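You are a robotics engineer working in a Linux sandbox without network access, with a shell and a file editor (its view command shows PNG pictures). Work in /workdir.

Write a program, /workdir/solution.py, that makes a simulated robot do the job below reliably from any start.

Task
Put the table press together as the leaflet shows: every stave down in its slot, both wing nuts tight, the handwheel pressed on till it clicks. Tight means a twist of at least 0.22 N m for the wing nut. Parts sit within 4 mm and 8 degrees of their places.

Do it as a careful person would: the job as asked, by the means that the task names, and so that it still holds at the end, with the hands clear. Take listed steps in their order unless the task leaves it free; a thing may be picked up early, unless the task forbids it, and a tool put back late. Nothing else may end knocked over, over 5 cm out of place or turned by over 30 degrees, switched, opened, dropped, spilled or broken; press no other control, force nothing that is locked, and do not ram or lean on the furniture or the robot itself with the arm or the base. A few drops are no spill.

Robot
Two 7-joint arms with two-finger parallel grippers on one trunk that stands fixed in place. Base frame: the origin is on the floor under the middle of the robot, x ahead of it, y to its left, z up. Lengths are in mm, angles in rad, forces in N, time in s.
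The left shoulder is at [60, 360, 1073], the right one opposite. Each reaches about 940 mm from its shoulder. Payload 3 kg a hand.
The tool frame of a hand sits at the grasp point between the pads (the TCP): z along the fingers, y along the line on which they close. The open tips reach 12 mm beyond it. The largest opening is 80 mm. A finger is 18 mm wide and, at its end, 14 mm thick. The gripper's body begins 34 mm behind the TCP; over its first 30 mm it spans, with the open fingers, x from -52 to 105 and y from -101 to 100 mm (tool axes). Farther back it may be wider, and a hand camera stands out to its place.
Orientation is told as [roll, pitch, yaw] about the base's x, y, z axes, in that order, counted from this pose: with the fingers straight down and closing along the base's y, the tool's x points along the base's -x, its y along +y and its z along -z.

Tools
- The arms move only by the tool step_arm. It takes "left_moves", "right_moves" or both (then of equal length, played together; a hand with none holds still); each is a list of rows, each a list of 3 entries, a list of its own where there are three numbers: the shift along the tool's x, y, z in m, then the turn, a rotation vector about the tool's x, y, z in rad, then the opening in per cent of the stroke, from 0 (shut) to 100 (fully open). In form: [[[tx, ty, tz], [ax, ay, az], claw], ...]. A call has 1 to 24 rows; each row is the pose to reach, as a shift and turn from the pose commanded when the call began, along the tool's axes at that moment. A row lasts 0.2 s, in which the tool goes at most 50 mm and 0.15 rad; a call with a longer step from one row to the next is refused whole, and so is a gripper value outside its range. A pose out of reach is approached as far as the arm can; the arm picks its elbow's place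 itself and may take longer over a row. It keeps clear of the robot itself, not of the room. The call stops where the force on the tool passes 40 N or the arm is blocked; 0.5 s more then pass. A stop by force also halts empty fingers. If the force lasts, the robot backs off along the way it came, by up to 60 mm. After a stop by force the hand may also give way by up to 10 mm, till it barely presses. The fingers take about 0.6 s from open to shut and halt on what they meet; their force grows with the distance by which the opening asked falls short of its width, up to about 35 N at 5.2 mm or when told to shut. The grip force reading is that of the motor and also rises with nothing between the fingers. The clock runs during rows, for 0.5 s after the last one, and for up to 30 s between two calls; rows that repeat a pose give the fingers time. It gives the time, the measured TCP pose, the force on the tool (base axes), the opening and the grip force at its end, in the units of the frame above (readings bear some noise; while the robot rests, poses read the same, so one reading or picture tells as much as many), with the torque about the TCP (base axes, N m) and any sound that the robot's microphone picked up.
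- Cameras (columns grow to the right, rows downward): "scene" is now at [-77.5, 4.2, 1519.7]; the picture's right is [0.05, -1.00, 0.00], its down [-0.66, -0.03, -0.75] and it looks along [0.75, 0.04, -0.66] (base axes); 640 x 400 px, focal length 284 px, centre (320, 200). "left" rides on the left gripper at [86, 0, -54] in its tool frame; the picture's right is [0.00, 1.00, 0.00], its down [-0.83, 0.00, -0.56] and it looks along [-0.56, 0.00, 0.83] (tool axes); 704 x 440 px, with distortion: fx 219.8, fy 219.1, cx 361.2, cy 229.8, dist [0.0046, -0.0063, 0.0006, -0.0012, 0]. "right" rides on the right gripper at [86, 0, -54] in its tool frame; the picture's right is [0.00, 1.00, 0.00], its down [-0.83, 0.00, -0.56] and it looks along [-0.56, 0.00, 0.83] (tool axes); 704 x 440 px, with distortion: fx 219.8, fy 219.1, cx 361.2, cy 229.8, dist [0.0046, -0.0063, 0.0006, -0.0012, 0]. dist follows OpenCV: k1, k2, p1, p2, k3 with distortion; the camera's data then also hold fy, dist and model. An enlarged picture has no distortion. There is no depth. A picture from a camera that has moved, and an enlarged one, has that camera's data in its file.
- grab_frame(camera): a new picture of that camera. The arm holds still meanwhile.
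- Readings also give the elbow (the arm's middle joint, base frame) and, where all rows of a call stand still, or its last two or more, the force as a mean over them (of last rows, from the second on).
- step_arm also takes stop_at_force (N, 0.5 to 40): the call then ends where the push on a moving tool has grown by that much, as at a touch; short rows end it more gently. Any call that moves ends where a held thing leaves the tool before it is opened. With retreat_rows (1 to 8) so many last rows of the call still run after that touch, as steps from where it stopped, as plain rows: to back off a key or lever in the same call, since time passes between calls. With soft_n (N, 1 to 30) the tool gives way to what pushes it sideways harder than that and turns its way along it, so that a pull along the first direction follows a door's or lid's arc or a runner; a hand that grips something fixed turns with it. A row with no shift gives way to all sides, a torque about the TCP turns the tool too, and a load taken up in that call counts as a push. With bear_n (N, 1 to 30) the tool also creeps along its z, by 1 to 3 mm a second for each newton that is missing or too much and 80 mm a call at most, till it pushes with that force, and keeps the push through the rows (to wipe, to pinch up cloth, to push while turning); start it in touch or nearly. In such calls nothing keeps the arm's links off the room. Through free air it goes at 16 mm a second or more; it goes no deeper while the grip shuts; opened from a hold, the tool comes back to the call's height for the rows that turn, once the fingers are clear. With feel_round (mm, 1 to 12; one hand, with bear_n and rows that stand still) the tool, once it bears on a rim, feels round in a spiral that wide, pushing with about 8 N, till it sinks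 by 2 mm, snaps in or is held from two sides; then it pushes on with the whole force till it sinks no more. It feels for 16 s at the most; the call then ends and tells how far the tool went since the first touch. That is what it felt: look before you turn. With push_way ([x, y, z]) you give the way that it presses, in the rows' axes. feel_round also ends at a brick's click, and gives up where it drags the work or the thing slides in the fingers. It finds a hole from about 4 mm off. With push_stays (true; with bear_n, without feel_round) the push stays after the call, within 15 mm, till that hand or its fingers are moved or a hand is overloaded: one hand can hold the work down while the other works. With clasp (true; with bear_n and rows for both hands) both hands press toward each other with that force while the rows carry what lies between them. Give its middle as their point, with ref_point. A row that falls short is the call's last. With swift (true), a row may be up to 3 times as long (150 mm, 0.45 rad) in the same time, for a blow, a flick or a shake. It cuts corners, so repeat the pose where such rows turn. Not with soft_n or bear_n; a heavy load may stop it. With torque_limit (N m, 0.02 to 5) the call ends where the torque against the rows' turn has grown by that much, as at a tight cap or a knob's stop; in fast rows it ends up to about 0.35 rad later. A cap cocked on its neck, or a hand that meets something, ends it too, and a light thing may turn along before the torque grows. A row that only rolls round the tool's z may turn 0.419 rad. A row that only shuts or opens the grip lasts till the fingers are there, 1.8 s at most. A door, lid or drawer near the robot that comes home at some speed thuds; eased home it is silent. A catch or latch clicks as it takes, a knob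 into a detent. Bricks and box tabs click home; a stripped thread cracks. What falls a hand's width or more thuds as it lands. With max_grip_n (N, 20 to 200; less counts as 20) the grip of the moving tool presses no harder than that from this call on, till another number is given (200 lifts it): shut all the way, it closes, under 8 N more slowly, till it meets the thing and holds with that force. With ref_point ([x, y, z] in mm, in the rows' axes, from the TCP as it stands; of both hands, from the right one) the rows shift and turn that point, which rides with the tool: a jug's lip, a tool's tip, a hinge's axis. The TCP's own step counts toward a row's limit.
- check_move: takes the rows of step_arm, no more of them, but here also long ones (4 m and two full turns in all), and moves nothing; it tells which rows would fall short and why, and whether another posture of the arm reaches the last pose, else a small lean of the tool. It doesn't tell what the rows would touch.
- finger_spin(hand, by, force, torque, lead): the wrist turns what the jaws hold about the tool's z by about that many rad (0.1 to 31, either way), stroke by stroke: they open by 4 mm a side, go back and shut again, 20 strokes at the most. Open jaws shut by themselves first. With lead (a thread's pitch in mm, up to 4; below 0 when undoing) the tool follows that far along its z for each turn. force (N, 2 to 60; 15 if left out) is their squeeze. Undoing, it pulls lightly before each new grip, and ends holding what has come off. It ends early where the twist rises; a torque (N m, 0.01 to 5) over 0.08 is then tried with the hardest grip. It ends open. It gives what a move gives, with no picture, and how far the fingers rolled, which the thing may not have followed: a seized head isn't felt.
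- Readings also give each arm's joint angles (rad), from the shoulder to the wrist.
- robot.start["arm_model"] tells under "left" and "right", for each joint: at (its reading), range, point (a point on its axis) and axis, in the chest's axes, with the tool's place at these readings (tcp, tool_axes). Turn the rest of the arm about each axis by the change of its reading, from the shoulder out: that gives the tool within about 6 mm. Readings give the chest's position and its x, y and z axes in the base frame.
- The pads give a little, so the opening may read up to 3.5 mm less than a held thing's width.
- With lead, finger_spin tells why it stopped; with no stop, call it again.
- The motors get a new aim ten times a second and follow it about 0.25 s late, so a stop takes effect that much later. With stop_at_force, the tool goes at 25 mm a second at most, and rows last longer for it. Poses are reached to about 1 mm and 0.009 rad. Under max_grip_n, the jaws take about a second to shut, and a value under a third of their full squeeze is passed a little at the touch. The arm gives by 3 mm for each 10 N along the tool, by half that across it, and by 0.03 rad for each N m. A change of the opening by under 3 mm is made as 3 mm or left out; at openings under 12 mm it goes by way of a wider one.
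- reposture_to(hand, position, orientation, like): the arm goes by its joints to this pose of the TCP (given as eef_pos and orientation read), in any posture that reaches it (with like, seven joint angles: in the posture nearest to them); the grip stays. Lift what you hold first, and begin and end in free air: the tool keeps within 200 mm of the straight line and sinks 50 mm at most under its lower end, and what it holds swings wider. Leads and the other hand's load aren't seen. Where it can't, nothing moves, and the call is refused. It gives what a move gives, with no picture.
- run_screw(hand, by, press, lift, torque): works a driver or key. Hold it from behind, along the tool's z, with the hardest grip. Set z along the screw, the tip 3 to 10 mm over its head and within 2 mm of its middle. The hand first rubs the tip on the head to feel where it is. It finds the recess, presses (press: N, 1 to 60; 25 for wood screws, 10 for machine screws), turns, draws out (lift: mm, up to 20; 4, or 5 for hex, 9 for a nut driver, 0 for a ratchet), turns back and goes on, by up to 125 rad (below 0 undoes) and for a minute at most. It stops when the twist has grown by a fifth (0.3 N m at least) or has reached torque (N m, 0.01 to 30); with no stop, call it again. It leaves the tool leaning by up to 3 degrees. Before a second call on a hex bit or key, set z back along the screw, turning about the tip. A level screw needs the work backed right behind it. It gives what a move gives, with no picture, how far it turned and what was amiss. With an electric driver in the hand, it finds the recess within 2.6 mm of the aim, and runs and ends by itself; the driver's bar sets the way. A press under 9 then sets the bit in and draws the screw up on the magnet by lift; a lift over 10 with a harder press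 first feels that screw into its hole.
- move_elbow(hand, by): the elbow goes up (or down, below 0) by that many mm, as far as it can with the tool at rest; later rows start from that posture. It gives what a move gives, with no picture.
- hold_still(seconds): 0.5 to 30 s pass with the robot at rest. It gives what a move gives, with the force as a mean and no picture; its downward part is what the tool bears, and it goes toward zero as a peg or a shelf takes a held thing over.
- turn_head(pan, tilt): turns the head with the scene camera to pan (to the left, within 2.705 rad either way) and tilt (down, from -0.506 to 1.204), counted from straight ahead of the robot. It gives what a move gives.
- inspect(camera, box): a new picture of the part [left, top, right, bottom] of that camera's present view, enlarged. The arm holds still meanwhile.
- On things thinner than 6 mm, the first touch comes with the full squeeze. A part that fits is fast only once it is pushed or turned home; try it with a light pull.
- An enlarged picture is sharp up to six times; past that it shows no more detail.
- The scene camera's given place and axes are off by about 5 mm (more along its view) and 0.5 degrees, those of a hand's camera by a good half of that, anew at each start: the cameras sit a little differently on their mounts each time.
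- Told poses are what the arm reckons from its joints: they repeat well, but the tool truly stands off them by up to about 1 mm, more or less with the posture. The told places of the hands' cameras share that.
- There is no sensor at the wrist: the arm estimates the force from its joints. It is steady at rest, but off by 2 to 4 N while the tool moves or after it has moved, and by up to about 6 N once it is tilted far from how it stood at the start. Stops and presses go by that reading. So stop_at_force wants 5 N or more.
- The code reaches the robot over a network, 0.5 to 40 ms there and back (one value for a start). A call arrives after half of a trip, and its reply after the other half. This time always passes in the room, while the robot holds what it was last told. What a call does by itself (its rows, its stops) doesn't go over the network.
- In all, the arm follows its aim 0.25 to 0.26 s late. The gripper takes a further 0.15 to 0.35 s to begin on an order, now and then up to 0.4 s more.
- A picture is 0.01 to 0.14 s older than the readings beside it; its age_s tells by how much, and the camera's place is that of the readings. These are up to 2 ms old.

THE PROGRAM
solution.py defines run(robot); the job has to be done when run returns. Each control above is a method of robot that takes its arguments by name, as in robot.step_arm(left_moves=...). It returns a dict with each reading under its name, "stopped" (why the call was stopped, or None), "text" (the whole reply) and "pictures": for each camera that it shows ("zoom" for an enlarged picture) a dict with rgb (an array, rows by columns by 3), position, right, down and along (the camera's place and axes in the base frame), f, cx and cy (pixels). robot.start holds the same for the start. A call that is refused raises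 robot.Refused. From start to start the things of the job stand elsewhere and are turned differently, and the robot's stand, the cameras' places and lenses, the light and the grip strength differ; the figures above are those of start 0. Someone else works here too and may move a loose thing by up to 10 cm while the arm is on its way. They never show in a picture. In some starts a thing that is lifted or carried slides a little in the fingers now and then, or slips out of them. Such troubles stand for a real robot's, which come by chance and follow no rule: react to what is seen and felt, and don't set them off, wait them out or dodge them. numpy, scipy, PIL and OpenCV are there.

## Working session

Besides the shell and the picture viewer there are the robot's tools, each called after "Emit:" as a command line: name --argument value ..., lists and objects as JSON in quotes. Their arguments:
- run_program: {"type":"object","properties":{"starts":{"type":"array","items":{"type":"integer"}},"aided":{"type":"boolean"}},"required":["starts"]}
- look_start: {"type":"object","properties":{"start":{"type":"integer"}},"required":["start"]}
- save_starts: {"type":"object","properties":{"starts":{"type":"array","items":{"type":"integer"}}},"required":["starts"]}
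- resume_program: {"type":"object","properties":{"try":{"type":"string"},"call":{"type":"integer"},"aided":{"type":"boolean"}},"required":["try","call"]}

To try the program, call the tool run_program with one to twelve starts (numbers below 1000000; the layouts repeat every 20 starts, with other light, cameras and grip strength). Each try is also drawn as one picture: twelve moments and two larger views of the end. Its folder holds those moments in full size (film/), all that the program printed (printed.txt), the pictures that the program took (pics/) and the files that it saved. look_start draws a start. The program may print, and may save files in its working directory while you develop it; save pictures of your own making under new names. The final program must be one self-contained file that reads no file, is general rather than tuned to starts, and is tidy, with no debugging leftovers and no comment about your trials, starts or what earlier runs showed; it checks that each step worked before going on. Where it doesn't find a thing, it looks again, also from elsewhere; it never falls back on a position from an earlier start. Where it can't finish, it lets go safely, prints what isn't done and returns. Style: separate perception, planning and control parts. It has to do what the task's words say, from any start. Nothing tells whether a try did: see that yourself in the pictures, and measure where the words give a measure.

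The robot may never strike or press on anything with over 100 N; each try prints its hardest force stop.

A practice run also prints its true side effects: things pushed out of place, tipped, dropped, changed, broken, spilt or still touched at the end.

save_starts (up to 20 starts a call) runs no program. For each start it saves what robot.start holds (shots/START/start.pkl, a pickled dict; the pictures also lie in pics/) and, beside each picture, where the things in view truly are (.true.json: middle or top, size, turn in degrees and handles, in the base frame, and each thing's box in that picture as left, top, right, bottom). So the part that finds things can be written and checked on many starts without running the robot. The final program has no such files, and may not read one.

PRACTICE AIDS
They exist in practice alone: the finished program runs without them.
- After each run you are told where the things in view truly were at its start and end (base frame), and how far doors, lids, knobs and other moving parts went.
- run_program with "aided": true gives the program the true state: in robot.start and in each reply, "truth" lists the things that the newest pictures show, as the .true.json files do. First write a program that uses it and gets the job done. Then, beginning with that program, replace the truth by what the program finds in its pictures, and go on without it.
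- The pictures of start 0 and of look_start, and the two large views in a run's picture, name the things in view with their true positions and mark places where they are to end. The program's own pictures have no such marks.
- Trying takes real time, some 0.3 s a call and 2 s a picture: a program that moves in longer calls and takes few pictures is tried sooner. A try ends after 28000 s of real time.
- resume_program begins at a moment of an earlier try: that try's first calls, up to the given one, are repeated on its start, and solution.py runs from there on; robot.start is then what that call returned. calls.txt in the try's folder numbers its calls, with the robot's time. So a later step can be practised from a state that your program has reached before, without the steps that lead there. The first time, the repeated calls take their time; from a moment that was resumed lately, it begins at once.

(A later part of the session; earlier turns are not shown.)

View /tmp/a.png

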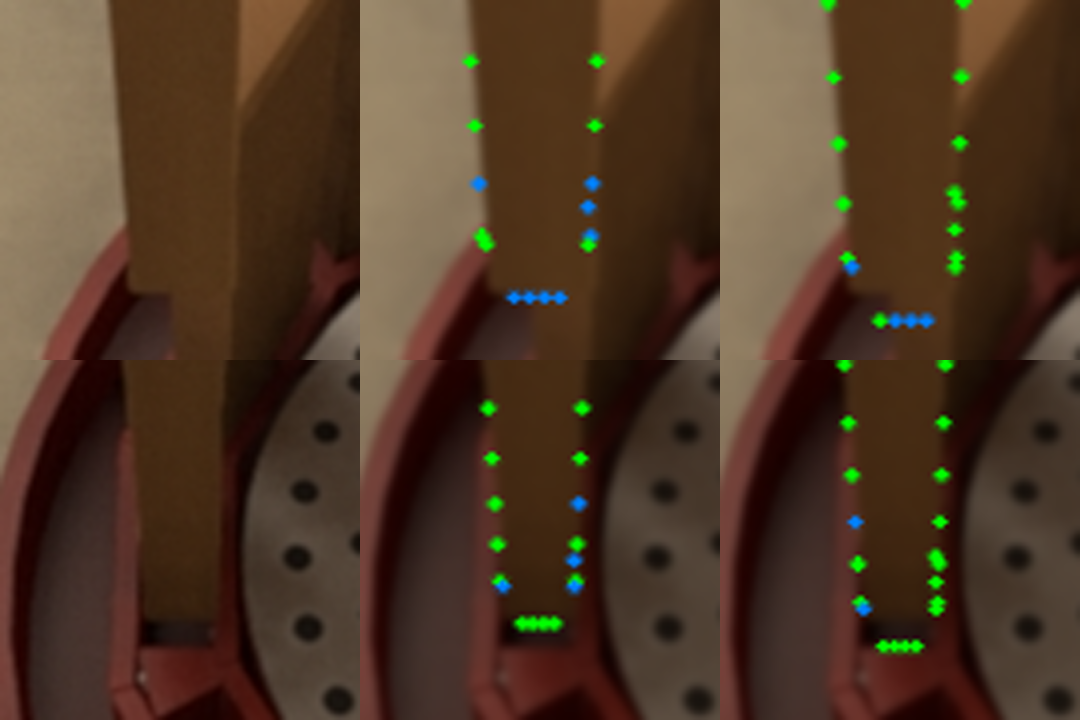

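```bash
cd /workdir && ls && wc -l src/*.py dev/*.py && cat src/a_geometry.py
```

```text
dev
pics
runs
shots
solution.py
src
start0
   402 src/a_geometry.py
   310 src/b_perception.py
   468 src/c_planning.py
   197 src/d_control.py
   285 src/e_job.py
    46 dev/base.py
    13 dev/build.py
    57 dev/hooks.py
    33 dev/layouts.py
    73 dev/log.py
    21 dev/m_base.py
     6 dev/m_base2.py
    38 dev/m_parts.py
    37 dev/m_parts2.py
    18 dev/m_parts3.py
   104 dev/measure.py
    14 dev/mont.py
    21 dev/tools.py
    34 dev/viz.py
    27 dev/x1.py
    20 dev/x2.py
    37 dev/x3.py
    38 dev/x4.py
    44 dev/x4lib.py
    35 dev/x5.py
    18 dev/x6.py
    12 dev/x6lib.py
    15 dev/x7.py
    23 dev/x8.py
     9 dev/x9.py
  2455 total
"""Put the table press together as its leaflet shows.

The file has five parts: geometry (poses and models of the parts), perception,
planning, control, and the job itself.  Lengths are in mm, angles in rad.
"""
import math
from dataclasses import dataclass, replace
from functools import cached_property, lru_cache
from itertools import product

import cv2
import numpy as np
from scipy.spatial.distance import cdist
from scipy.spatial.transform import Rotation

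# =============================================================================
# Geometry: poses, and models of the parts
# =============================================================================

TABLE = 740.0
FINGERS_DOWN = np.diag([-1.0, 1.0, -1.0])
UP = np.array([0.0, 0.0, 1.0])
DEG = math.pi / 180
ROUND = 24


def turn(axis, angle):
    return Rotation.from_rotvec(np.eye(3)["xyz".index(axis)] * angle).as_matrix()


def pose(position=(0, 0, 0), rotation=None):
    result = np.eye(4)
    result[:3, 3] = position
    if rotation is not None:
        result[:3, :3] = rotation
    return result


def upright(x=0.0, y=0.0, z=0.0, yaw=0.0):
    return pose((x, y, z), turn("z", yaw))


def tool_pose(position, yaw, tilt=0.0):
    """A tool that closes level; with tilt > 0 its camera's side hangs low."""
    return pose(position, turn("z", yaw) @ turn("y", -tilt) @ FINGERS_DOWN)


def shifted(at, by):
    return pose(at[:3, 3] + by, at[:3, :3])


def raised(at, by):
    return shifted(at, UP * by)


def inverse(at):
    return pose(-at[:3, :3].T @ at[:3, 3], at[:3, :3].T)


def carry(at, points):
    return points @ at[:3, :3].T + at[:3, 3]


def yaw_of(at):
    return math.atan2(at[1, 0], at[0, 0])


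def level(at, height=None):
    """The nearest upright pose, at another height if one is given."""
    return upright(*at[:2, 3], at[2, 3] if height is None else height, yaw_of(at))


def lean_of(at):
    return math.acos(np.clip(at[2, 2], -1, 1))


def angle_between(a, b):
    return Rotation.from_matrix(a[:3, :3].T @ b[:3, :3]).magnitude()


def gap_between(a, b):
    return float(np.linalg.norm(a[:3, 3] - b[:3, 3]))


def wrap(angle, period=2 * math.pi):
    return (angle + period / 2) % period - period / 2


def unit(vectors):
    return vectors / np.maximum(np.linalg.norm(vectors, axis=-1, keepdims=True), 1e-9)


class Shape:
    """What a camera sees of a part (edges, hiding solids) and what a hand can hit (balls).

    An edge point has a place, a direction and a radius: with a radius it stands
    for one side of the outline of a rod around that point.  A solid has a middle,
    half sizes, a yaw and a bore: it is a box, or a tube if its bore is 0 or more.
    """

    def __init__(self, name, symmetry=1):
        self.name, self.symmetry = name, symmetry
        self.edges = np.zeros((0, 7))
        self.solids = np.zeros((0, 8))
        self.balls = np.zeros((0, 4))

    def _add_edges(self, points, directions, rod):
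        directions = np.broadcast_to(directions, points.shape)
        for radius in (rod, -rod) if rod else (0.0,):
            self.edges = np.vstack([self.edges, np.c_[points, directions, np.full(len(points), radius)]])

    def _add_balls(self, points, radius):
        self.balls = np.vstack([self.balls, np.c_[points, np.full(len(points), radius)]])

    def line(self, a, b, count, rod=0.0):
        a, b = np.array(a, float), np.array(b, float)
        self._add_edges(np.linspace(a, b, count + 2)[1:-1], unit(b - a), rod)

    def outline(self, corners, count):
        for a, b in zip(corners, np.roll(corners, -1, 0)):
            self.line(a, b, count)

    def circle(self, centre, radius, count, rod=0.0):
        angles = (np.arange(count) + 0.3) * 2 * math.pi / count
        out = np.c_[np.cos(angles), np.sin(angles), 0 * angles]
        self._add_edges(centre + radius * out, np.cross(UP, out), rod)

    def block(self, centre, half, yaw=0.0, edges=0, pitch=8.0):
        at, half = upright(*centre, yaw), np.array(half, float)
        self.solids = np.vstack([self.solids, np.r_[centre, half, yaw, -1]])
        for k in range(3 if edges else 0):
            for u, v in ((1, 1), (1, -1), (-1, 1), (-1, -1)):
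                a, b = (carry(at, np.roll([end, u, v], k) * half) for end in (1, -1))
                self.line(a, b, max(2, round(edges * math.sqrt(half[k] / half.max()))))
        if pitch:
            axes = [np.linspace(-h, h, math.ceil(2 * h / pitch) + 1) for h in half]
            grid = np.stack(np.meshgrid(*axes), -1).reshape(-1, 3)
            rim = np.isclose(np.abs(grid), half)
            self._add_balls(carry(at, grid[np.isclose(grid[:, 2], half[2]) | (rim.sum(1) > 1)]), 0.0)

    def barrel(self, x, y, radius, low, high, bore=0.0):
        self.solids = np.vstack([self.solids, (x, y, (low + high) / 2, radius, radius, (high - low) / 2, 0, bore)])
        if radius <= 8 and high - low > 2 * radius:
            heights = np.arange(high - radius / 2, low, -5.0)
            self._add_balls(np.c_[np.tile([x, y], (len(heights), 1)), heights], radius)
            return
        rings = [(radius, z) for z in np.arange(high, low - 1e-6, -12.0)]
        rings += [(r, high) for r in np.arange(bore, radius - 5, 14.0)]
        for r, z in rings:
            angles = np.linspace(0, 2 * math.pi, math.ceil(r * 0.7) + 1, endpoint=False)
            self._add_balls(np.c_[x + r * np.cos(angles), y + r * np.sin(angles), z + 0 * angles], 0.0)

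    def joined(self, parts):
        """A shape of this one with other upright ones, given as (shape, pose)."""
        whole = Shape(self.name, self.symmetry)
        for shape, at in [(self, np.eye(4)), *parts]:
            edges, solids = shape.edges.copy(), shape.solids.copy()
            edges[:, :3], edges[:, 3:6] = carry(at, edges[:, :3]), edges[:, 3:6] @ at[:3, :3].T
            solids[:, :3], solids[:, 6] = carry(at, solids[:, :3]), solids[:, 6] + yaw_of(at)
            whole.edges, whole.solids = np.vstack([whole.edges, edges]), np.vstack([whole.solids, solids])
        return whole

    def _in_solids(self, points):
        """The points' x, y and z in each solid's own frame, as arrays of points by solids."""
        x, y, z = (points[:, k, None] - self.solids[:, k] for k in range(3))
        cos, sin = np.cos(self.solids[:, 6]), np.sin(self.solids[:, 6])
        return np.stack([cos * x + sin * y, cos * y - sin * x, z])

    def distance(self, points):
        """How far each point lies outside the nearest solid."""
        local, half, bore = self._in_solids(points), self.solids[:, 3:6].T[:, None], self.solids[:, 7]
        beyond = np.abs(local) - half
        radius = np.hypot(local[0], local[1])
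        beyond[0] = np.where(bore < 0, beyond[0], radius - half[0])
        beyond[1] = np.where(bore < 0, beyond[1], np.where(bore > 0, bore - radius, -99))
        return (np.sqrt((np.maximum(beyond, 0) ** 2).sum(0)) + np.minimum(beyond.max(0), 0)).min(1)

    def hides(self, points, eye, skin=0.4):
        """Which of the points it hides from the eye."""
        start, half, bore = self._in_solids(points), self.solids[:, 3:6].T[:, None] - skin, self.solids[:, 7]
        way = self._in_solids(eye[None]) - start + 1e-9
        ends = np.stack([-half - start, half - start]) / way
        enter, leave = ends.min(0), ends.max(0)
        a, b, c = (way[:2] ** 2).sum(0), (start[:2] * way[:2]).sum(0), (start[:2] ** 2).sum(0)

        def within(radius):
            square = b * b - a * (c - radius ** 2)
            root = np.sqrt(np.maximum(square, 0))
            return np.where(square > 0, (-b - root) / a, 9), np.where(square > 0, (root - b) / a, -9)

        first, last = within(half[0])
        enter = np.maximum(np.maximum(enter[2], 0), np.where(bore < 0, enter[:2].max(0), first))
        leave = np.minimum(np.minimum(leave[2], 1), np.where(bore < 0, leave[:2].min(0), last))
        first, last = within(bore + skin)
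        return ((leave > enter) & ((bore <= 0) | (first > enter) | (last < leave))).any(1)


# Heights in the base's frame, whose origin lies on the table; its x points away from the spout.
POST_Y, POST_SHOULDER, STUD_TOP = 102.0, 184.0, 215.0
SLOT_RADIUS, RING_TOP, SLOT_FLOOR, PLATE_FLOOR = 62.5, 52.5, 34.5, 42.3
STAVE_HALF = np.array([12.5, 4.5, 50.0])
HOOP_LEDGE, BEAM_LOW, BEAM_HIGH, SPINDLE_TOP = 14.0, 26.0, 42.0, 114.0
RACK_FLOOR, RACK_TOP, RACK_PITCH = 8.0, 25.0, 46.0
PEG_TOP, WASHER_HEIGHT, WHEEL_SOCKET = 20.0, 4.0, 14.0


def base_shape():
    shape = Shape("base")
    for k in range(12):
        at = upright(z=RING_TOP, yaw=k * 30 * DEG)
        shape.outline(carry(at, np.array([[57.55, -13, 0], [57.55, 13, 0], [67.45, 13, 0], [67.45, -13, 0]])), 3)
        for r in (54.55, 70.75):
            shape.line(carry(at, np.array([r, -0.268 * r, 0])), carry(at, np.array([r, 0.268 * r, 0])), 4)
        shape.block(carry(at, np.array([62.65, 0, -9])), (8.1, 17, 9), k * 30 * DEG, pitch=18)
    for radius in (88.9, 84.85):
        shape.circle((0, 0, 49.6), radius, 48)
    shape.barrel(0, 0, 88.9, 28, 49.6, bore=84.85)
    shape.block((-103, 0, 37), (17, 11, 6))
    for y in (-POST_Y, POST_Y):
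        shape.circle((0, y, 49.6), 14, 16)
        shape.barrel(0, y, 14, 0, 49.6)
        shape.line((0, y, 50), (0, y, POST_SHOULDER), 12, rod=8)
        shape.circle((0, y, POST_SHOULDER), 8, 12)
        shape.barrel(0, y, 8, 40, POST_SHOULDER)
        shape.line((0, y, POST_SHOULDER), (0, y, STUD_TOP - 1), 6, rod=3.9)
        shape.circle((0, y, STUD_TOP), 3, 10)
        shape.barrel(0, y, 4, POST_SHOULDER, STUD_TOP - 1)
    return shape


def stave_shape():
    shape = Shape("stave", 2)
    shape.block((0, 0, 50), STAVE_HALF, pitch=9)
    x, y, z = STAVE_HALF - 1.2
    for u in (-1, 1):
        for v in (-1, 1):
            shape.line((u * x, v * y, 50 - z), (u * x, v * y, 50 + z), 10, rod=1.2)
            shape.line((-x, u * y, 50 + v * z), (x, u * y, 50 + v * z), 5, rod=1.2)
            shape.line((u * x, -y, 50 + v * z), (u * x, y, 50 + v * z), 4, rod=1.2)
    return shape


def rack_shape():
    shape = Shape("rack")
    shape.block((0, 0, RACK_TOP / 2), (66.6, 95, RACK_TOP / 2), edges=14, pitch=20)
    return shape


def plate_shape():
    shape = Shape("strainer plate", ROUND)
    shape.circle((0, 0, 10), 53.2, 56)
    shape.circle((0, 0, 10), 9, 14)
    shape.circle((0, 0, 26), 9, 14)
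    shape.circle((0, 0, 28), 7, 12)
    shape.line((0, 0, 10), (0, 0, 26), 5, rod=9)
    shape.barrel(0, 0, 53.2, 0, 10)
    shape.barrel(0, 0, 9, 10, 26)
    return shape


def hoop_shape():
    shape = Shape("hoop", ROUND)
    for radius, z in ((75.2, 31), (75.2, 0), (60.3, 17)):
        shape.circle((0, 0, z), radius, 56)
    shape.barrel(0, 0, 75.2, 0, 31, bore=73.5)
    shape.barrel(0, 0, 74, HOOP_LEDGE, 17, bore=60.3)
    return shape


def head_shape():
    shape = Shape("press head", 2)
    shape.block((0, 0, (BEAM_LOW + BEAM_HIGH) / 2), (14, 117.9, (BEAM_HIGH - BEAM_LOW) / 2), edges=20)
    for y in (-POST_Y, POST_Y):
        shape.circle((0, y, BEAM_HIGH), 4.6, 12)
    shape.circle((0, 0, 10), 52, 32)
    shape.barrel(0, 0, 52, 0, 10)
    shape.circle((0, 0, 56), 15, 16)
    shape.barrel(0, 0, 15, BEAM_HIGH, 56)
    shape.barrel(0, 0, 6.5, 56, 100)
    shape.line((0, 0, 100), (0, 0, 113), 5, rod=5)
    shape.circle((0, 0, SPINDLE_TOP), 3.8, 8)
    shape.barrel(0, 0, 5, 100, SPINDLE_TOP - 1)
    return shape


def board_shape():
    shape = Shape("board")
    shape.block((0, 0, 6), (64.7, 61.5, 6), edges=14, pitch=20)
    return shape


def washer_shape():
    shape = Shape("washer", ROUND)
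    for radius, z, count in ((13, WASHER_HEIGHT, 32), (13, 0, 32), (5.1, WASHER_HEIGHT, 16)):
        shape.circle((0, 0, z), radius, count)
    shape.barrel(0, 0, 13, 0, WASHER_HEIGHT, bore=4.5)
    return shape


def nut_shape():
    """The wings lie along x."""
    shape = Shape("wing nut", 2)
    for radius, z, count in ((9, 12, 20), (9, 0, 20), (5.1, 12, 16)):
        shape.circle((0, 0, z), radius, count)
    shape.line((0, 0, 0), (0, 0, 12), 4, rod=9)
    shape.barrel(0, 0, 9, 0, 12)
    wing = np.array([[9, 2.9], [16.8, 6.2], [23.1, 14.6], [21.3, 22.6], [14.8, 22.6], [9, 13]])
    for side in (-1, 1):
        for y in (-1.7, 1.7):
            corners = np.c_[side * wing[:, 0], np.full(len(wing), y), wing[:, 1]]
            for a, b in zip(corners, corners[1:]):
                shape.line(a, b, 3)
        shape.block((side * 14, 0, 11), (5, 1.7, 4), pitch=0)
        shape.block((side * 18, 0, 17.5), (3.5, 1.7, 5), pitch=5)
    return shape


def wheel_shape():
    shape = Shape("handwheel", 6)
    shape.circle((0, 0, 6.2), 40, 40, rod=4.8)
    shape.barrel(0, 0, 43, 3, 9.5, bore=37)
    shape.circle((0, 0, 30), 10.9, 16)
    shape.line((0, 0, 12), (0, 0, 28), 6, rod=13.1)
    shape.barrel(0, 0, 13, 0, 28)
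    for k in range(6):
        at = upright(z=6.8, yaw=k * 60 * DEG)
        shape.line(carry(at, np.array([15, 0, 0])), carry(at, np.array([34, 0, 0])), 3, rod=2.8)
    return shape


def leaflet_shape():
    shape = Shape("leaflet")
    shape.outline(np.array([[0, -212, 2], [0, 212, 2], [147, 212, 268], [147, -212, 268]]), 24)
    for z in range(20, 270, 40):
        shape.block((0.55 * z + 8, 0, z - 10), (6, 210, 10), pitch=30)
    return shape


BASE, STAVE, RACK, PLATE, HOOP = base_shape(), stave_shape(), rack_shape(), plate_shape(), hoop_shape()
HEAD, BOARD, WASHER, NUT, WHEEL = head_shape(), board_shape(), washer_shape(), nut_shape(), wheel_shape()
LEAFLET = leaflet_shape()

RACK_PLACES = [upright(RACK_PITCH * i, RACK_PITCH * j, RACK_FLOOR)
               for i in (-1, 0, 1) for j in (-1.5, -0.5, 0.5, 1.5)]
STOCK = {
    RACK: [(STAVE, place) for place in RACK_PLACES],
    BOARD: [(part, upright(x, y, PEG_TOP, 90 * DEG)) for part, x in ((WASHER, -35), (NUT, 35)) for y in (32, -32)],
}


def slot_place(bearing):
    """A stave's pose in the slot at this bearing (degrees, 0 is opposite the spout)."""
    return upright(yaw=bearing * DEG) @ upright(SLOT_RADIUS, 0, SLOT_FLOOR, 90 * DEG)


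@dataclass(eq=False)
class Thing:
    """A shape at a pose; it may sit in a holder, or stand for several things seen as one."""
    shape: Shape
    at: np.ndarray
    holder: "Thing" = None
    includes: tuple = ()

    @property
    def place(self):
        return self.at[:3, 3]

    def balls(self):
        return np.c_[carry(self.at, self.shape.balls[:, :3]), self.shape.balls[:, 3]]

    def surroundings(self, margin):
        points = carry(self.at, self.shape.edges[:, :3])
        return np.vstack([points + step for step in np.vstack([np.eye(3), -np.eye(3)]) * margin])


@lru_cache(maxsize=None)
def hand_shape(opening):
    """The gripper with the arm's last link, in the tool's frame."""
    boxes = [
        ((-20, -102, -52), (20, 102, -34)),         # the body, in three tiers
        ((-25, -104, -72), (25, 104, -52)),
        ((-32, -104, -102), (32, 104, -72)),
        ((-52, -17, -82), (-19, 17, -40)),          # the box on its back
        ((20, -6, -100), (80, 6, -66)),             # the camera's stalk
        ((76, -13, -84), (107, 13, -48)),           # the camera
        ((-40, -105, -148), (40, 105, -102)),       # cable and handle
        ((-45, -45, -255), (45, 45, -102)),         # the last link
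    ]
    for x, inner, outer, back, front in ((9, 0, 14, -8, 12), (9.5, 6, 21, -16, -8), (10.5, 13, 25, -34, -16)):
        near, far = opening / 2 + inner, opening / 2 + outer
        boxes += [((-x, near, back), (x, far, front)), ((-x, -far, back), (x, -near, front))]
    shape = Shape("hand")
    for low, high in np.array(boxes, float):
        shape.block((low + high) / 2, (high - low) / 2, pitch=500)
    return shape


@lru_cache(maxsize=None)
def fingers_shape(opening):
    shape = Shape("fingers")
    shape.solids = hand_shape(opening).solids[-6:] + (0, 0, 0, 1, 1, 1, 0, 0)
    return shape
```

```bash
cd /workdir && cat src/b_perception.py
```

```text
# =============================================================================
# Perception: models are laid over enlarged pictures, edge on edge
# =============================================================================

CAMERA_IN_TOOL = pose((86, 0, -54), Rotation.from_matrix(
    np.c_[(0, 1, 0), (-0.8268, 0, -0.5625), (-0.5625, 0, 0.8268)]).as_matrix())
ANGLE_BINS = 8


def camera_pose(picture):
    axes = np.c_[picture["right"], picture["down"], picture["along"]]
    return pose(picture["position"], Rotation.from_matrix(axes).as_matrix())


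class View:
    """A picture, the place of its camera, and the things that may hide others in it."""

    def __init__(self, picture, mount, screens):
        self.told = camera_pose(picture)
        self.at = self.told @ mount
        self.focal = picture["f"]
        self.centre = np.array([picture["cx"], picture["cy"]]) - 0.5
        self.image = cv2.GaussianBlur(picture["rgb"].astype(np.float32), (0, 0), 1.0)
        self.size = np.array(self.image.shape[1::-1])
        self.screens = screens
        self.spreads = {}

    def project(self, points):
        local = (points - self.at[:3, 3]) @ self.at[:3, :3]
        return local[..., :2] / np.maximum(local[..., 2:], 1.0) * self.focal + self.centre

    def holds(self, pixels, border=4):
        return ((pixels > border) & (pixels < self.size - border)).all(-1)

    def pixels_per_mm(self, point):
        return self.focal / max((point - self.at[:3, 3]) @ self.at[:3, 2], 1.0)

    def unhidden(self, points, things):
        eye = self.at[:3, 3]
        free = np.ones(len(points), bool)
        for thing in things:
            back = inverse(thing.at)
            free &= ~thing.shape.hides(carry(back, points), carry(back, eye))
        return free

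    def screens_of(self, thing):
        return [other for other in self.screens if other is not thing and other not in thing.includes]

    def edges_of(self, thing, at, alone=False):
        """Points and directions of the edges that the camera would see with the thing at this pose."""
        points, ways, rods = np.split(thing.shape.edges, [3, 6], 1)
        points, ways = carry(at, points), ways @ at[:3, :3].T
        points = points + rods * unit(np.cross(ways, points - self.at[:3, 3]))
        keep = self.holds(self.project(points)) | alone
        points, ways = points[keep], ways[keep]
        keep = self.unhidden(points, [Thing(thing.shape, at)] + ([] if alone else self.screens_of(thing)))
        return points[keep], ways[keep]

    @cached_property
    def slopes(self):
        """For each of several directions, how clearly an edge runs that way at each pixel."""
        dx, dy = (cv2.Sobel(self.image, cv2.CV_32F, k, 1 - k) / 4 for k in (1, 0))
        xx, yy, xy = (dx * dx).sum(2), (dy * dy).sum(2), (dx * dy).sum(2)
        power = np.hypot(xx - yy, 2 * xy) + 1e-6
        clear = power / (power + self.faint ** 2 * 4)
        angles = np.arange(ANGLE_BINS) * 2 * math.pi / ANGLE_BINS
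        return [clear * np.maximum(((yy - xx) * math.cos(a) - 2 * xy * math.sin(a)) / power, 0) ** 3
                for a in angles]

    @cached_property
    def faint(self):
        """The step in colour over two pixels below which an edge is lost in the grain."""
        steps = np.linalg.norm(self.image[::3, 2::3] - self.image[::3, :-2:3], axis=2)
        return max(1.5, 2.0 * float(np.percentile(steps, 35)))

    def likeness(self, pixels, runs, reach, shown=1.0):
        """For sets of pixels: how clearly edges run these ways within reach of them."""
        size = 2 * int(reach) + 1
        if size not in self.spreads:
            disc = cv2.getStructuringElement(cv2.MORPH_ELLIPSE, (size, size))
            maps = np.stack([cv2.blur(cv2.dilate(m.astype(np.float32), disc), (size, size)) for m in self.slopes])
            self.spreads = dict(list(self.spreads.items())[-2:])
            self.spreads[size] = np.pad(maps - 0.5 * maps.mean(0), ((0, 0), (1, 1), (1, 1)))
        bins = np.round(np.arctan2(runs[..., 1], runs[..., 0]) * ANGLE_BINS / math.pi).astype(int) % ANGLE_BINS
        spots = np.clip(np.round(pixels).astype(int) + 1, 0, self.size + 1)
        return (self.spreads[size][bins, spots[..., 1], spots[..., 0]] * shown).mean(-1)

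    def on_table(self, pixels):
        rays = np.c_[(pixels - self.centre) / self.focal, np.ones(len(pixels))] @ self.at[:3, :3].T
        return self.at[:3, 3] + rays * (TABLE - self.at[2, 3]) / np.minimum(rays[:, 2:], -1e-3)

    def bare(self, things, every=4):
        """A small picture that tells where none of these things is seen."""
        grid = np.stack(np.meshgrid(*(np.arange(0, n + every, every) for n in self.size)), -1)
        free = self.unhidden(self.on_table(grid.reshape(-1, 2)), things).reshape(grid.shape[:2])
        return cv2.erode(free.astype(np.uint8), np.ones((3, 3), np.uint8))

    def nearest_edges(self, pixels, along, reach):
        """How far to the side of each pixel the likeliest edge lies, and how strong that is."""
        across = np.c_[-along[:, 1], along[:, 0]]
        steps = np.arange(-math.ceil(reach) - 1, math.ceil(reach) + 1.1, 0.5)
        profile = 0
        for k in (-2, 0, 2):
            spots = (pixels + k * along)[:, None] + steps[:, None] * across[:, None]
            profile += cv2.remap(self.image, spots.astype(np.float32), None, cv2.INTER_LINEAR,
                                 borderMode=cv2.BORDER_REPLICATE) / 3
        rise = np.linalg.norm(profile[:, 2:] - profile[:, :-2], axis=2)
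        before, here, after, steps = rise[:, :-2], rise[:, 1:-1], rise[:, 2:], steps[2:-2]
        peaks = (here >= after) & (here > before) & (here > self.faint / 2)
        merit = peaks * np.sqrt(here) * np.exp(-0.5 * (steps / (0.6 * reach)) ** 2)
        best = np.arange(len(pixels)), merit.argmax(1)
        bend = np.minimum(before[best] - 2 * here[best] + after[best], -1e-6)
        offset = steps[best[1]] + np.clip(0.25 * (before[best] - after[best]) / bend, -0.5, 0.5)
        return offset, here[best] * peaks[best] / self.faint


@dataclass
class Match:
    """A pose found for a thing; support is the share of its visible edge points that the picture bears out."""
    at: np.ndarray
    support: float = 0.0
    count: int = 0
    strain: float = 0.0
    doubt: np.ndarray = None


def moved(at, twist, frame):
    """The pose after a shift twist[:3] and a turn twist[3:], both in the given frame."""
    return frame @ pose(twist[:3], Rotation.from_rotvec(twist[3:]).as_matrix()) @ inverse(frame) @ at


def sweep(view, thing, frame, middle, spans, keep):
    """Tries a grid of twists around the middle one; gives the best few and the grid's half steps."""
    at = moved(thing.at, middle, frame)
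    points, ways = view.edges_of(thing, at)
    if len(points) < 8:
        return [middle], np.zeros(6)
    every = math.ceil(len(points) / 160)
    local = carry(inverse(at), np.stack([points, points + ways])[:, ::every])
    arms = carry(inverse(frame), points) - middle[:3]
    levers = np.r_[1, 1, 1, np.sqrt((arms ** 2).sum(1).mean() - (arms ** 2).mean(0))]
    step = 0.8
    while np.prod(2 * np.round(spans * levers / step) + 1) > 5000:
        step *= 1.15
    counts = np.round(spans * levers / step).astype(int)
    axes = [np.arange(-n, n + 1) * step / lever for n, lever in zip(counts, levers)]
    twists = middle + np.stack(np.meshgrid(*axes), -1).reshape(-1, 6)
    turns = frame[:3, :3] @ Rotation.from_rotvec(twists[:, 3:]).as_matrix()
    rest = carry(inverse(frame) @ thing.at, local)
    first, second = (view.project(r @ turns.transpose(0, 2, 1) + carry(frame, twists[:, None, :3])) for r in rest)
    scores = view.likeness(first, second - first, 0.5 * step * view.pixels_per_mm(points.mean(0)))
    best = []
    for _ in range(keep):
        best.append(twists[scores.argmax()])
        scores[(np.abs(twists - best[-1]) * levers).max(1) < 2.5 * step] = -1
        if scores.max() < 0:
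            break
    return best, np.where(counts > 0, step / levers, 0) * (step > 1.6)


def edge_equations(view, thing, at, frame, reach_mm):
    """Edge offsets in pixels, their weights, and how they change with twists of the thing and the camera."""
    points, ways = view.edges_of(thing, at)
    if len(points) < 6:
        return np.zeros(0), np.zeros(0), np.zeros((0, 12))
    pixels = view.project(points)
    along = unit(view.project(points + ways) - pixels)
    reach = np.clip(reach_mm * view.pixels_per_mm(points.mean(0)), 2.0, 24.0)
    offsets, strength = view.nearest_edges(pixels, along, reach)
    weights = np.minimum(strength / 3, 1) / (1 + (offsets / (0.35 * reach)) ** 2) ** 2
    seen = carry(inverse(view.at), points)
    across = np.c_[-along[:, 1], along[:, 0]]
    pull = np.c_[across, -(across * seen[:, :2]).sum(1) / seen[:, 2]] * view.focal / seen[:, 2:]
    push = pull @ view.at[:3, :3].T @ frame[:3, :3]
    slopes = np.c_[push, np.cross(carry(inverse(frame), points), push), -pull, -np.cross(seen, pull)]
    return offsets, weights, slopes


def refine(view, thing, frame, twist, spans, reaches=(2.0, 1.5, 1.2, 0.9, 0.7, 0.7)):
    """Draws the model's edges onto the picture's, against springs that hold it to the expected pose."""
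    springs = np.diag((2 / spans) ** 2)
    for reach in reaches:
        offsets, weights, slopes = edge_equations(
            view, thing, moved(thing.at, twist, frame), shifted(frame, frame[:3, :3] @ twist[:3]), reach)
        scaled = slopes[:, :6].T * weights / 4
        stiffness = scaled @ slopes[:, :6] + springs
        twist = twist + np.linalg.solve(stiffness, scaled @ offsets - springs @ twist)
    at = moved(thing.at, twist, frame)
    weights = edge_equations(view, thing, at, frame, 1.6)[1]
    support = float(np.mean(np.minimum(weights / 0.5, 1))) if len(weights) else 0.0
    strain = float(((twist / spans) ** 2).sum())
    return Match(at, support, len(weights), strain, np.sqrt(np.diag(np.linalg.inv(stiffness))))


def match(view, thing, spans, frame=None, keep=3):
    """Finds the thing within these spans (3 shifts, 3 turns, in its own or the given frame) of its pose."""
    frame = thing.at if frame is None else frame
    spans = np.array(spans, float)
    starts, finer = sweep(view, thing, frame, np.zeros(6), spans, keep)
    while finer.any():
        found = [sweep(view, thing, frame, start, finer, 1) for start in starts]
        starts, finer = [f[0][0] for f in found], found[0][1]
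    matches = [refine(view, thing, frame, start, spans) for start in [np.zeros(6)] + starts]
    return max(matches, key=lambda m: (m.support - 0.04 * m.strain) * min(m.count, 0.8 * matches[0].count + 1))


def search(view, thing, area, rests, step=6.0):
    """Scores places on an area of the table for a thing; rests are the ways in which it may lie there."""
    bare = view.bare(view.screens_of(thing))
    cells = [np.linspace(a, b, 2 * math.ceil((b - a) / 130) + 1) for a, b in area]
    spans = [np.arange(-(c[1] - c[0]), c[1] - c[0], step) for c in cells]
    shifts = np.stack(np.meshgrid(*spans, 0), -1).reshape(-1, 3)
    for x, y, rest in product(cells[0][1::2], cells[1][1::2], rests):
        at = shifted(rest, (x, y, TABLE))
        scale = view.pixels_per_mm(at[:3, 3])
        if scale > 12 or not view.holds(view.project(at[:3, 3]), -60 * scale):
            continue
        points, ways = view.edges_of(thing, at, alone=True)
        every = math.ceil(len(points) / 90)
        points, ways = points[::every], ways[::every]
        pixels = view.project(points + shifts[:, None])
        spots = np.clip(pixels, 0, view.size).astype(int) // 4
        scores = view.likeness(pixels, view.project(points + ways) - view.project(points), 0.5 * step * scale,
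                               bare[spots[..., 1], spots[..., 0]])
        yield scores.max(), shifted(at, shifts[scores.argmax()]), view


def find(thing, looks, rests):
    """The best match for a thing that may be anywhere on the areas that these views show."""
    scored = [hit for view, area in looks for hit in search(view, thing, area, rests)]
    places, matches = [], [Match(thing.at)]
    for _, at, view in sorted(scored, key=lambda hit: -hit[0]):
        if len(places) < 6 and all(gap_between(at, p) + 60 * angle_between(at, p) > 20 for p in places):
            places.append(at)
            guess = Thing(thing.shape, at, includes=(thing, *thing.includes))
            matches.append(match(view, guess, (7, 7, 2, 0.01, 0.01, 0.1), pose(at[:3, 3]), keep=1))
    return max(matches, key=lambda m: m.support * m.count ** 0.5)


def calibrate(views, thing):
    """From views of one fixed thing by one camera: its pose, and how the camera sits on its mount."""
    wobbles = np.zeros((len(views), 6))
    mount, at = np.zeros(6), thing.at
    springs = np.diag(np.r_[[10.0] * 3, 0.002, 0.002, 0.1, [3.0] * 3, [0.005] * 3,
                            np.tile([0.3] * 3 + [0.0007] * 3, len(views))] ** -2.0)
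    starts = [match(view, thing, (9, 9, 5, 0.01, 0.01, 0.04)).at for view in views]
    for reach in (None, 1.5, 1.0, 0.7, 0.7, 0.7):
        stiffness = springs.copy()
        lean = Rotation.from_matrix(at[:3, :3]).as_rotvec()[:2]
        force = -springs @ np.r_[0, 0, 0, lean, 0, mount, wobbles.ravel()]
        for k, view in enumerate(views):
            view.at = moved(view.told, mount + wobbles[k], view.told)
            offsets, weights, slopes = edge_equations(view, thing, at if reach else starts[k], at, reach or 0.7)
            if not reach:
                gap = inverse(at) @ starts[k]
                offsets = offsets + slopes[:, :6] @ np.r_[gap[:3, 3], Rotation.from_matrix(gap[:3, :3]).as_rotvec()]
            full = np.zeros((len(offsets), len(force)))
            full[:, :12], full[:, 12 + 6 * k:18 + 6 * k] = slopes, slopes[:, 6:]
            stiffness += (full.T * weights / 4) @ full
            force += full.T @ (weights / 4 * offsets)
        step = np.linalg.solve(stiffness, force)
        at, mount, wobbles = moved(at, step[:6], at), mount + step[6:12], wobbles + step[12:].reshape(-1, 6)
    return at, moved(np.eye(4), mount, np.eye(4))


def yaws(first, last, step):
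    return [upright(yaw=yaw * DEG) for yaw in range(first, last + 1, step)]


RESTS = {shape.name: rests for shape, rests in (
    (BASE, yaws(-15, 15, 5)), (RACK, yaws(-50, 50, 5)), (BOARD, yaws(-54, 54, 6)), (HOOP, yaws(0, 0, 1)),
    (WHEEL, yaws(0, 45, 15)), (PLATE, yaws(0, 0, 1)), (HEAD, yaws(0, 175, 5)), (LEAFLET, yaws(-24, 24, 2)),
    (WASHER, yaws(0, 0, 1)), (NUT, yaws(0, 165, 15)),
)}


class Bench:
    """What stands on the table, as it was last seen."""

    def __init__(self):
        self.things = []

    def all(self, shape):
        return [thing for thing in self.things if thing.shape is shape]

    def one(self, shape):
        return self.all(shape)[0]

    def held_by(self, holder):
        return [thing for thing in self.things if thing.holder is holder]

    def add(self, shape, at):
        holder = Thing(shape, at)
        self.things += [holder] + [Thing(part, at @ place, holder) for part, place in STOCK.get(shape, ())]

    def put(self, thing, at):
        """Notes a thing's new pose; what it holds goes along."""
        change = at @ inverse(thing.at)
        for other in [thing, *self.held_by(thing)]:
            other.at = change @ other.at

    def whole(self, thing):
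        """A rack or board together with the parts on it; any other thing by itself."""
        if thing.shape not in STOCK:
            return thing
        parts = self.held_by(thing)
        shape = thing.shape.joined([(part.shape, inverse(thing.at) @ part.at) for part in parts])
        return Thing(shape, thing.at, includes=(thing, *parts))
```

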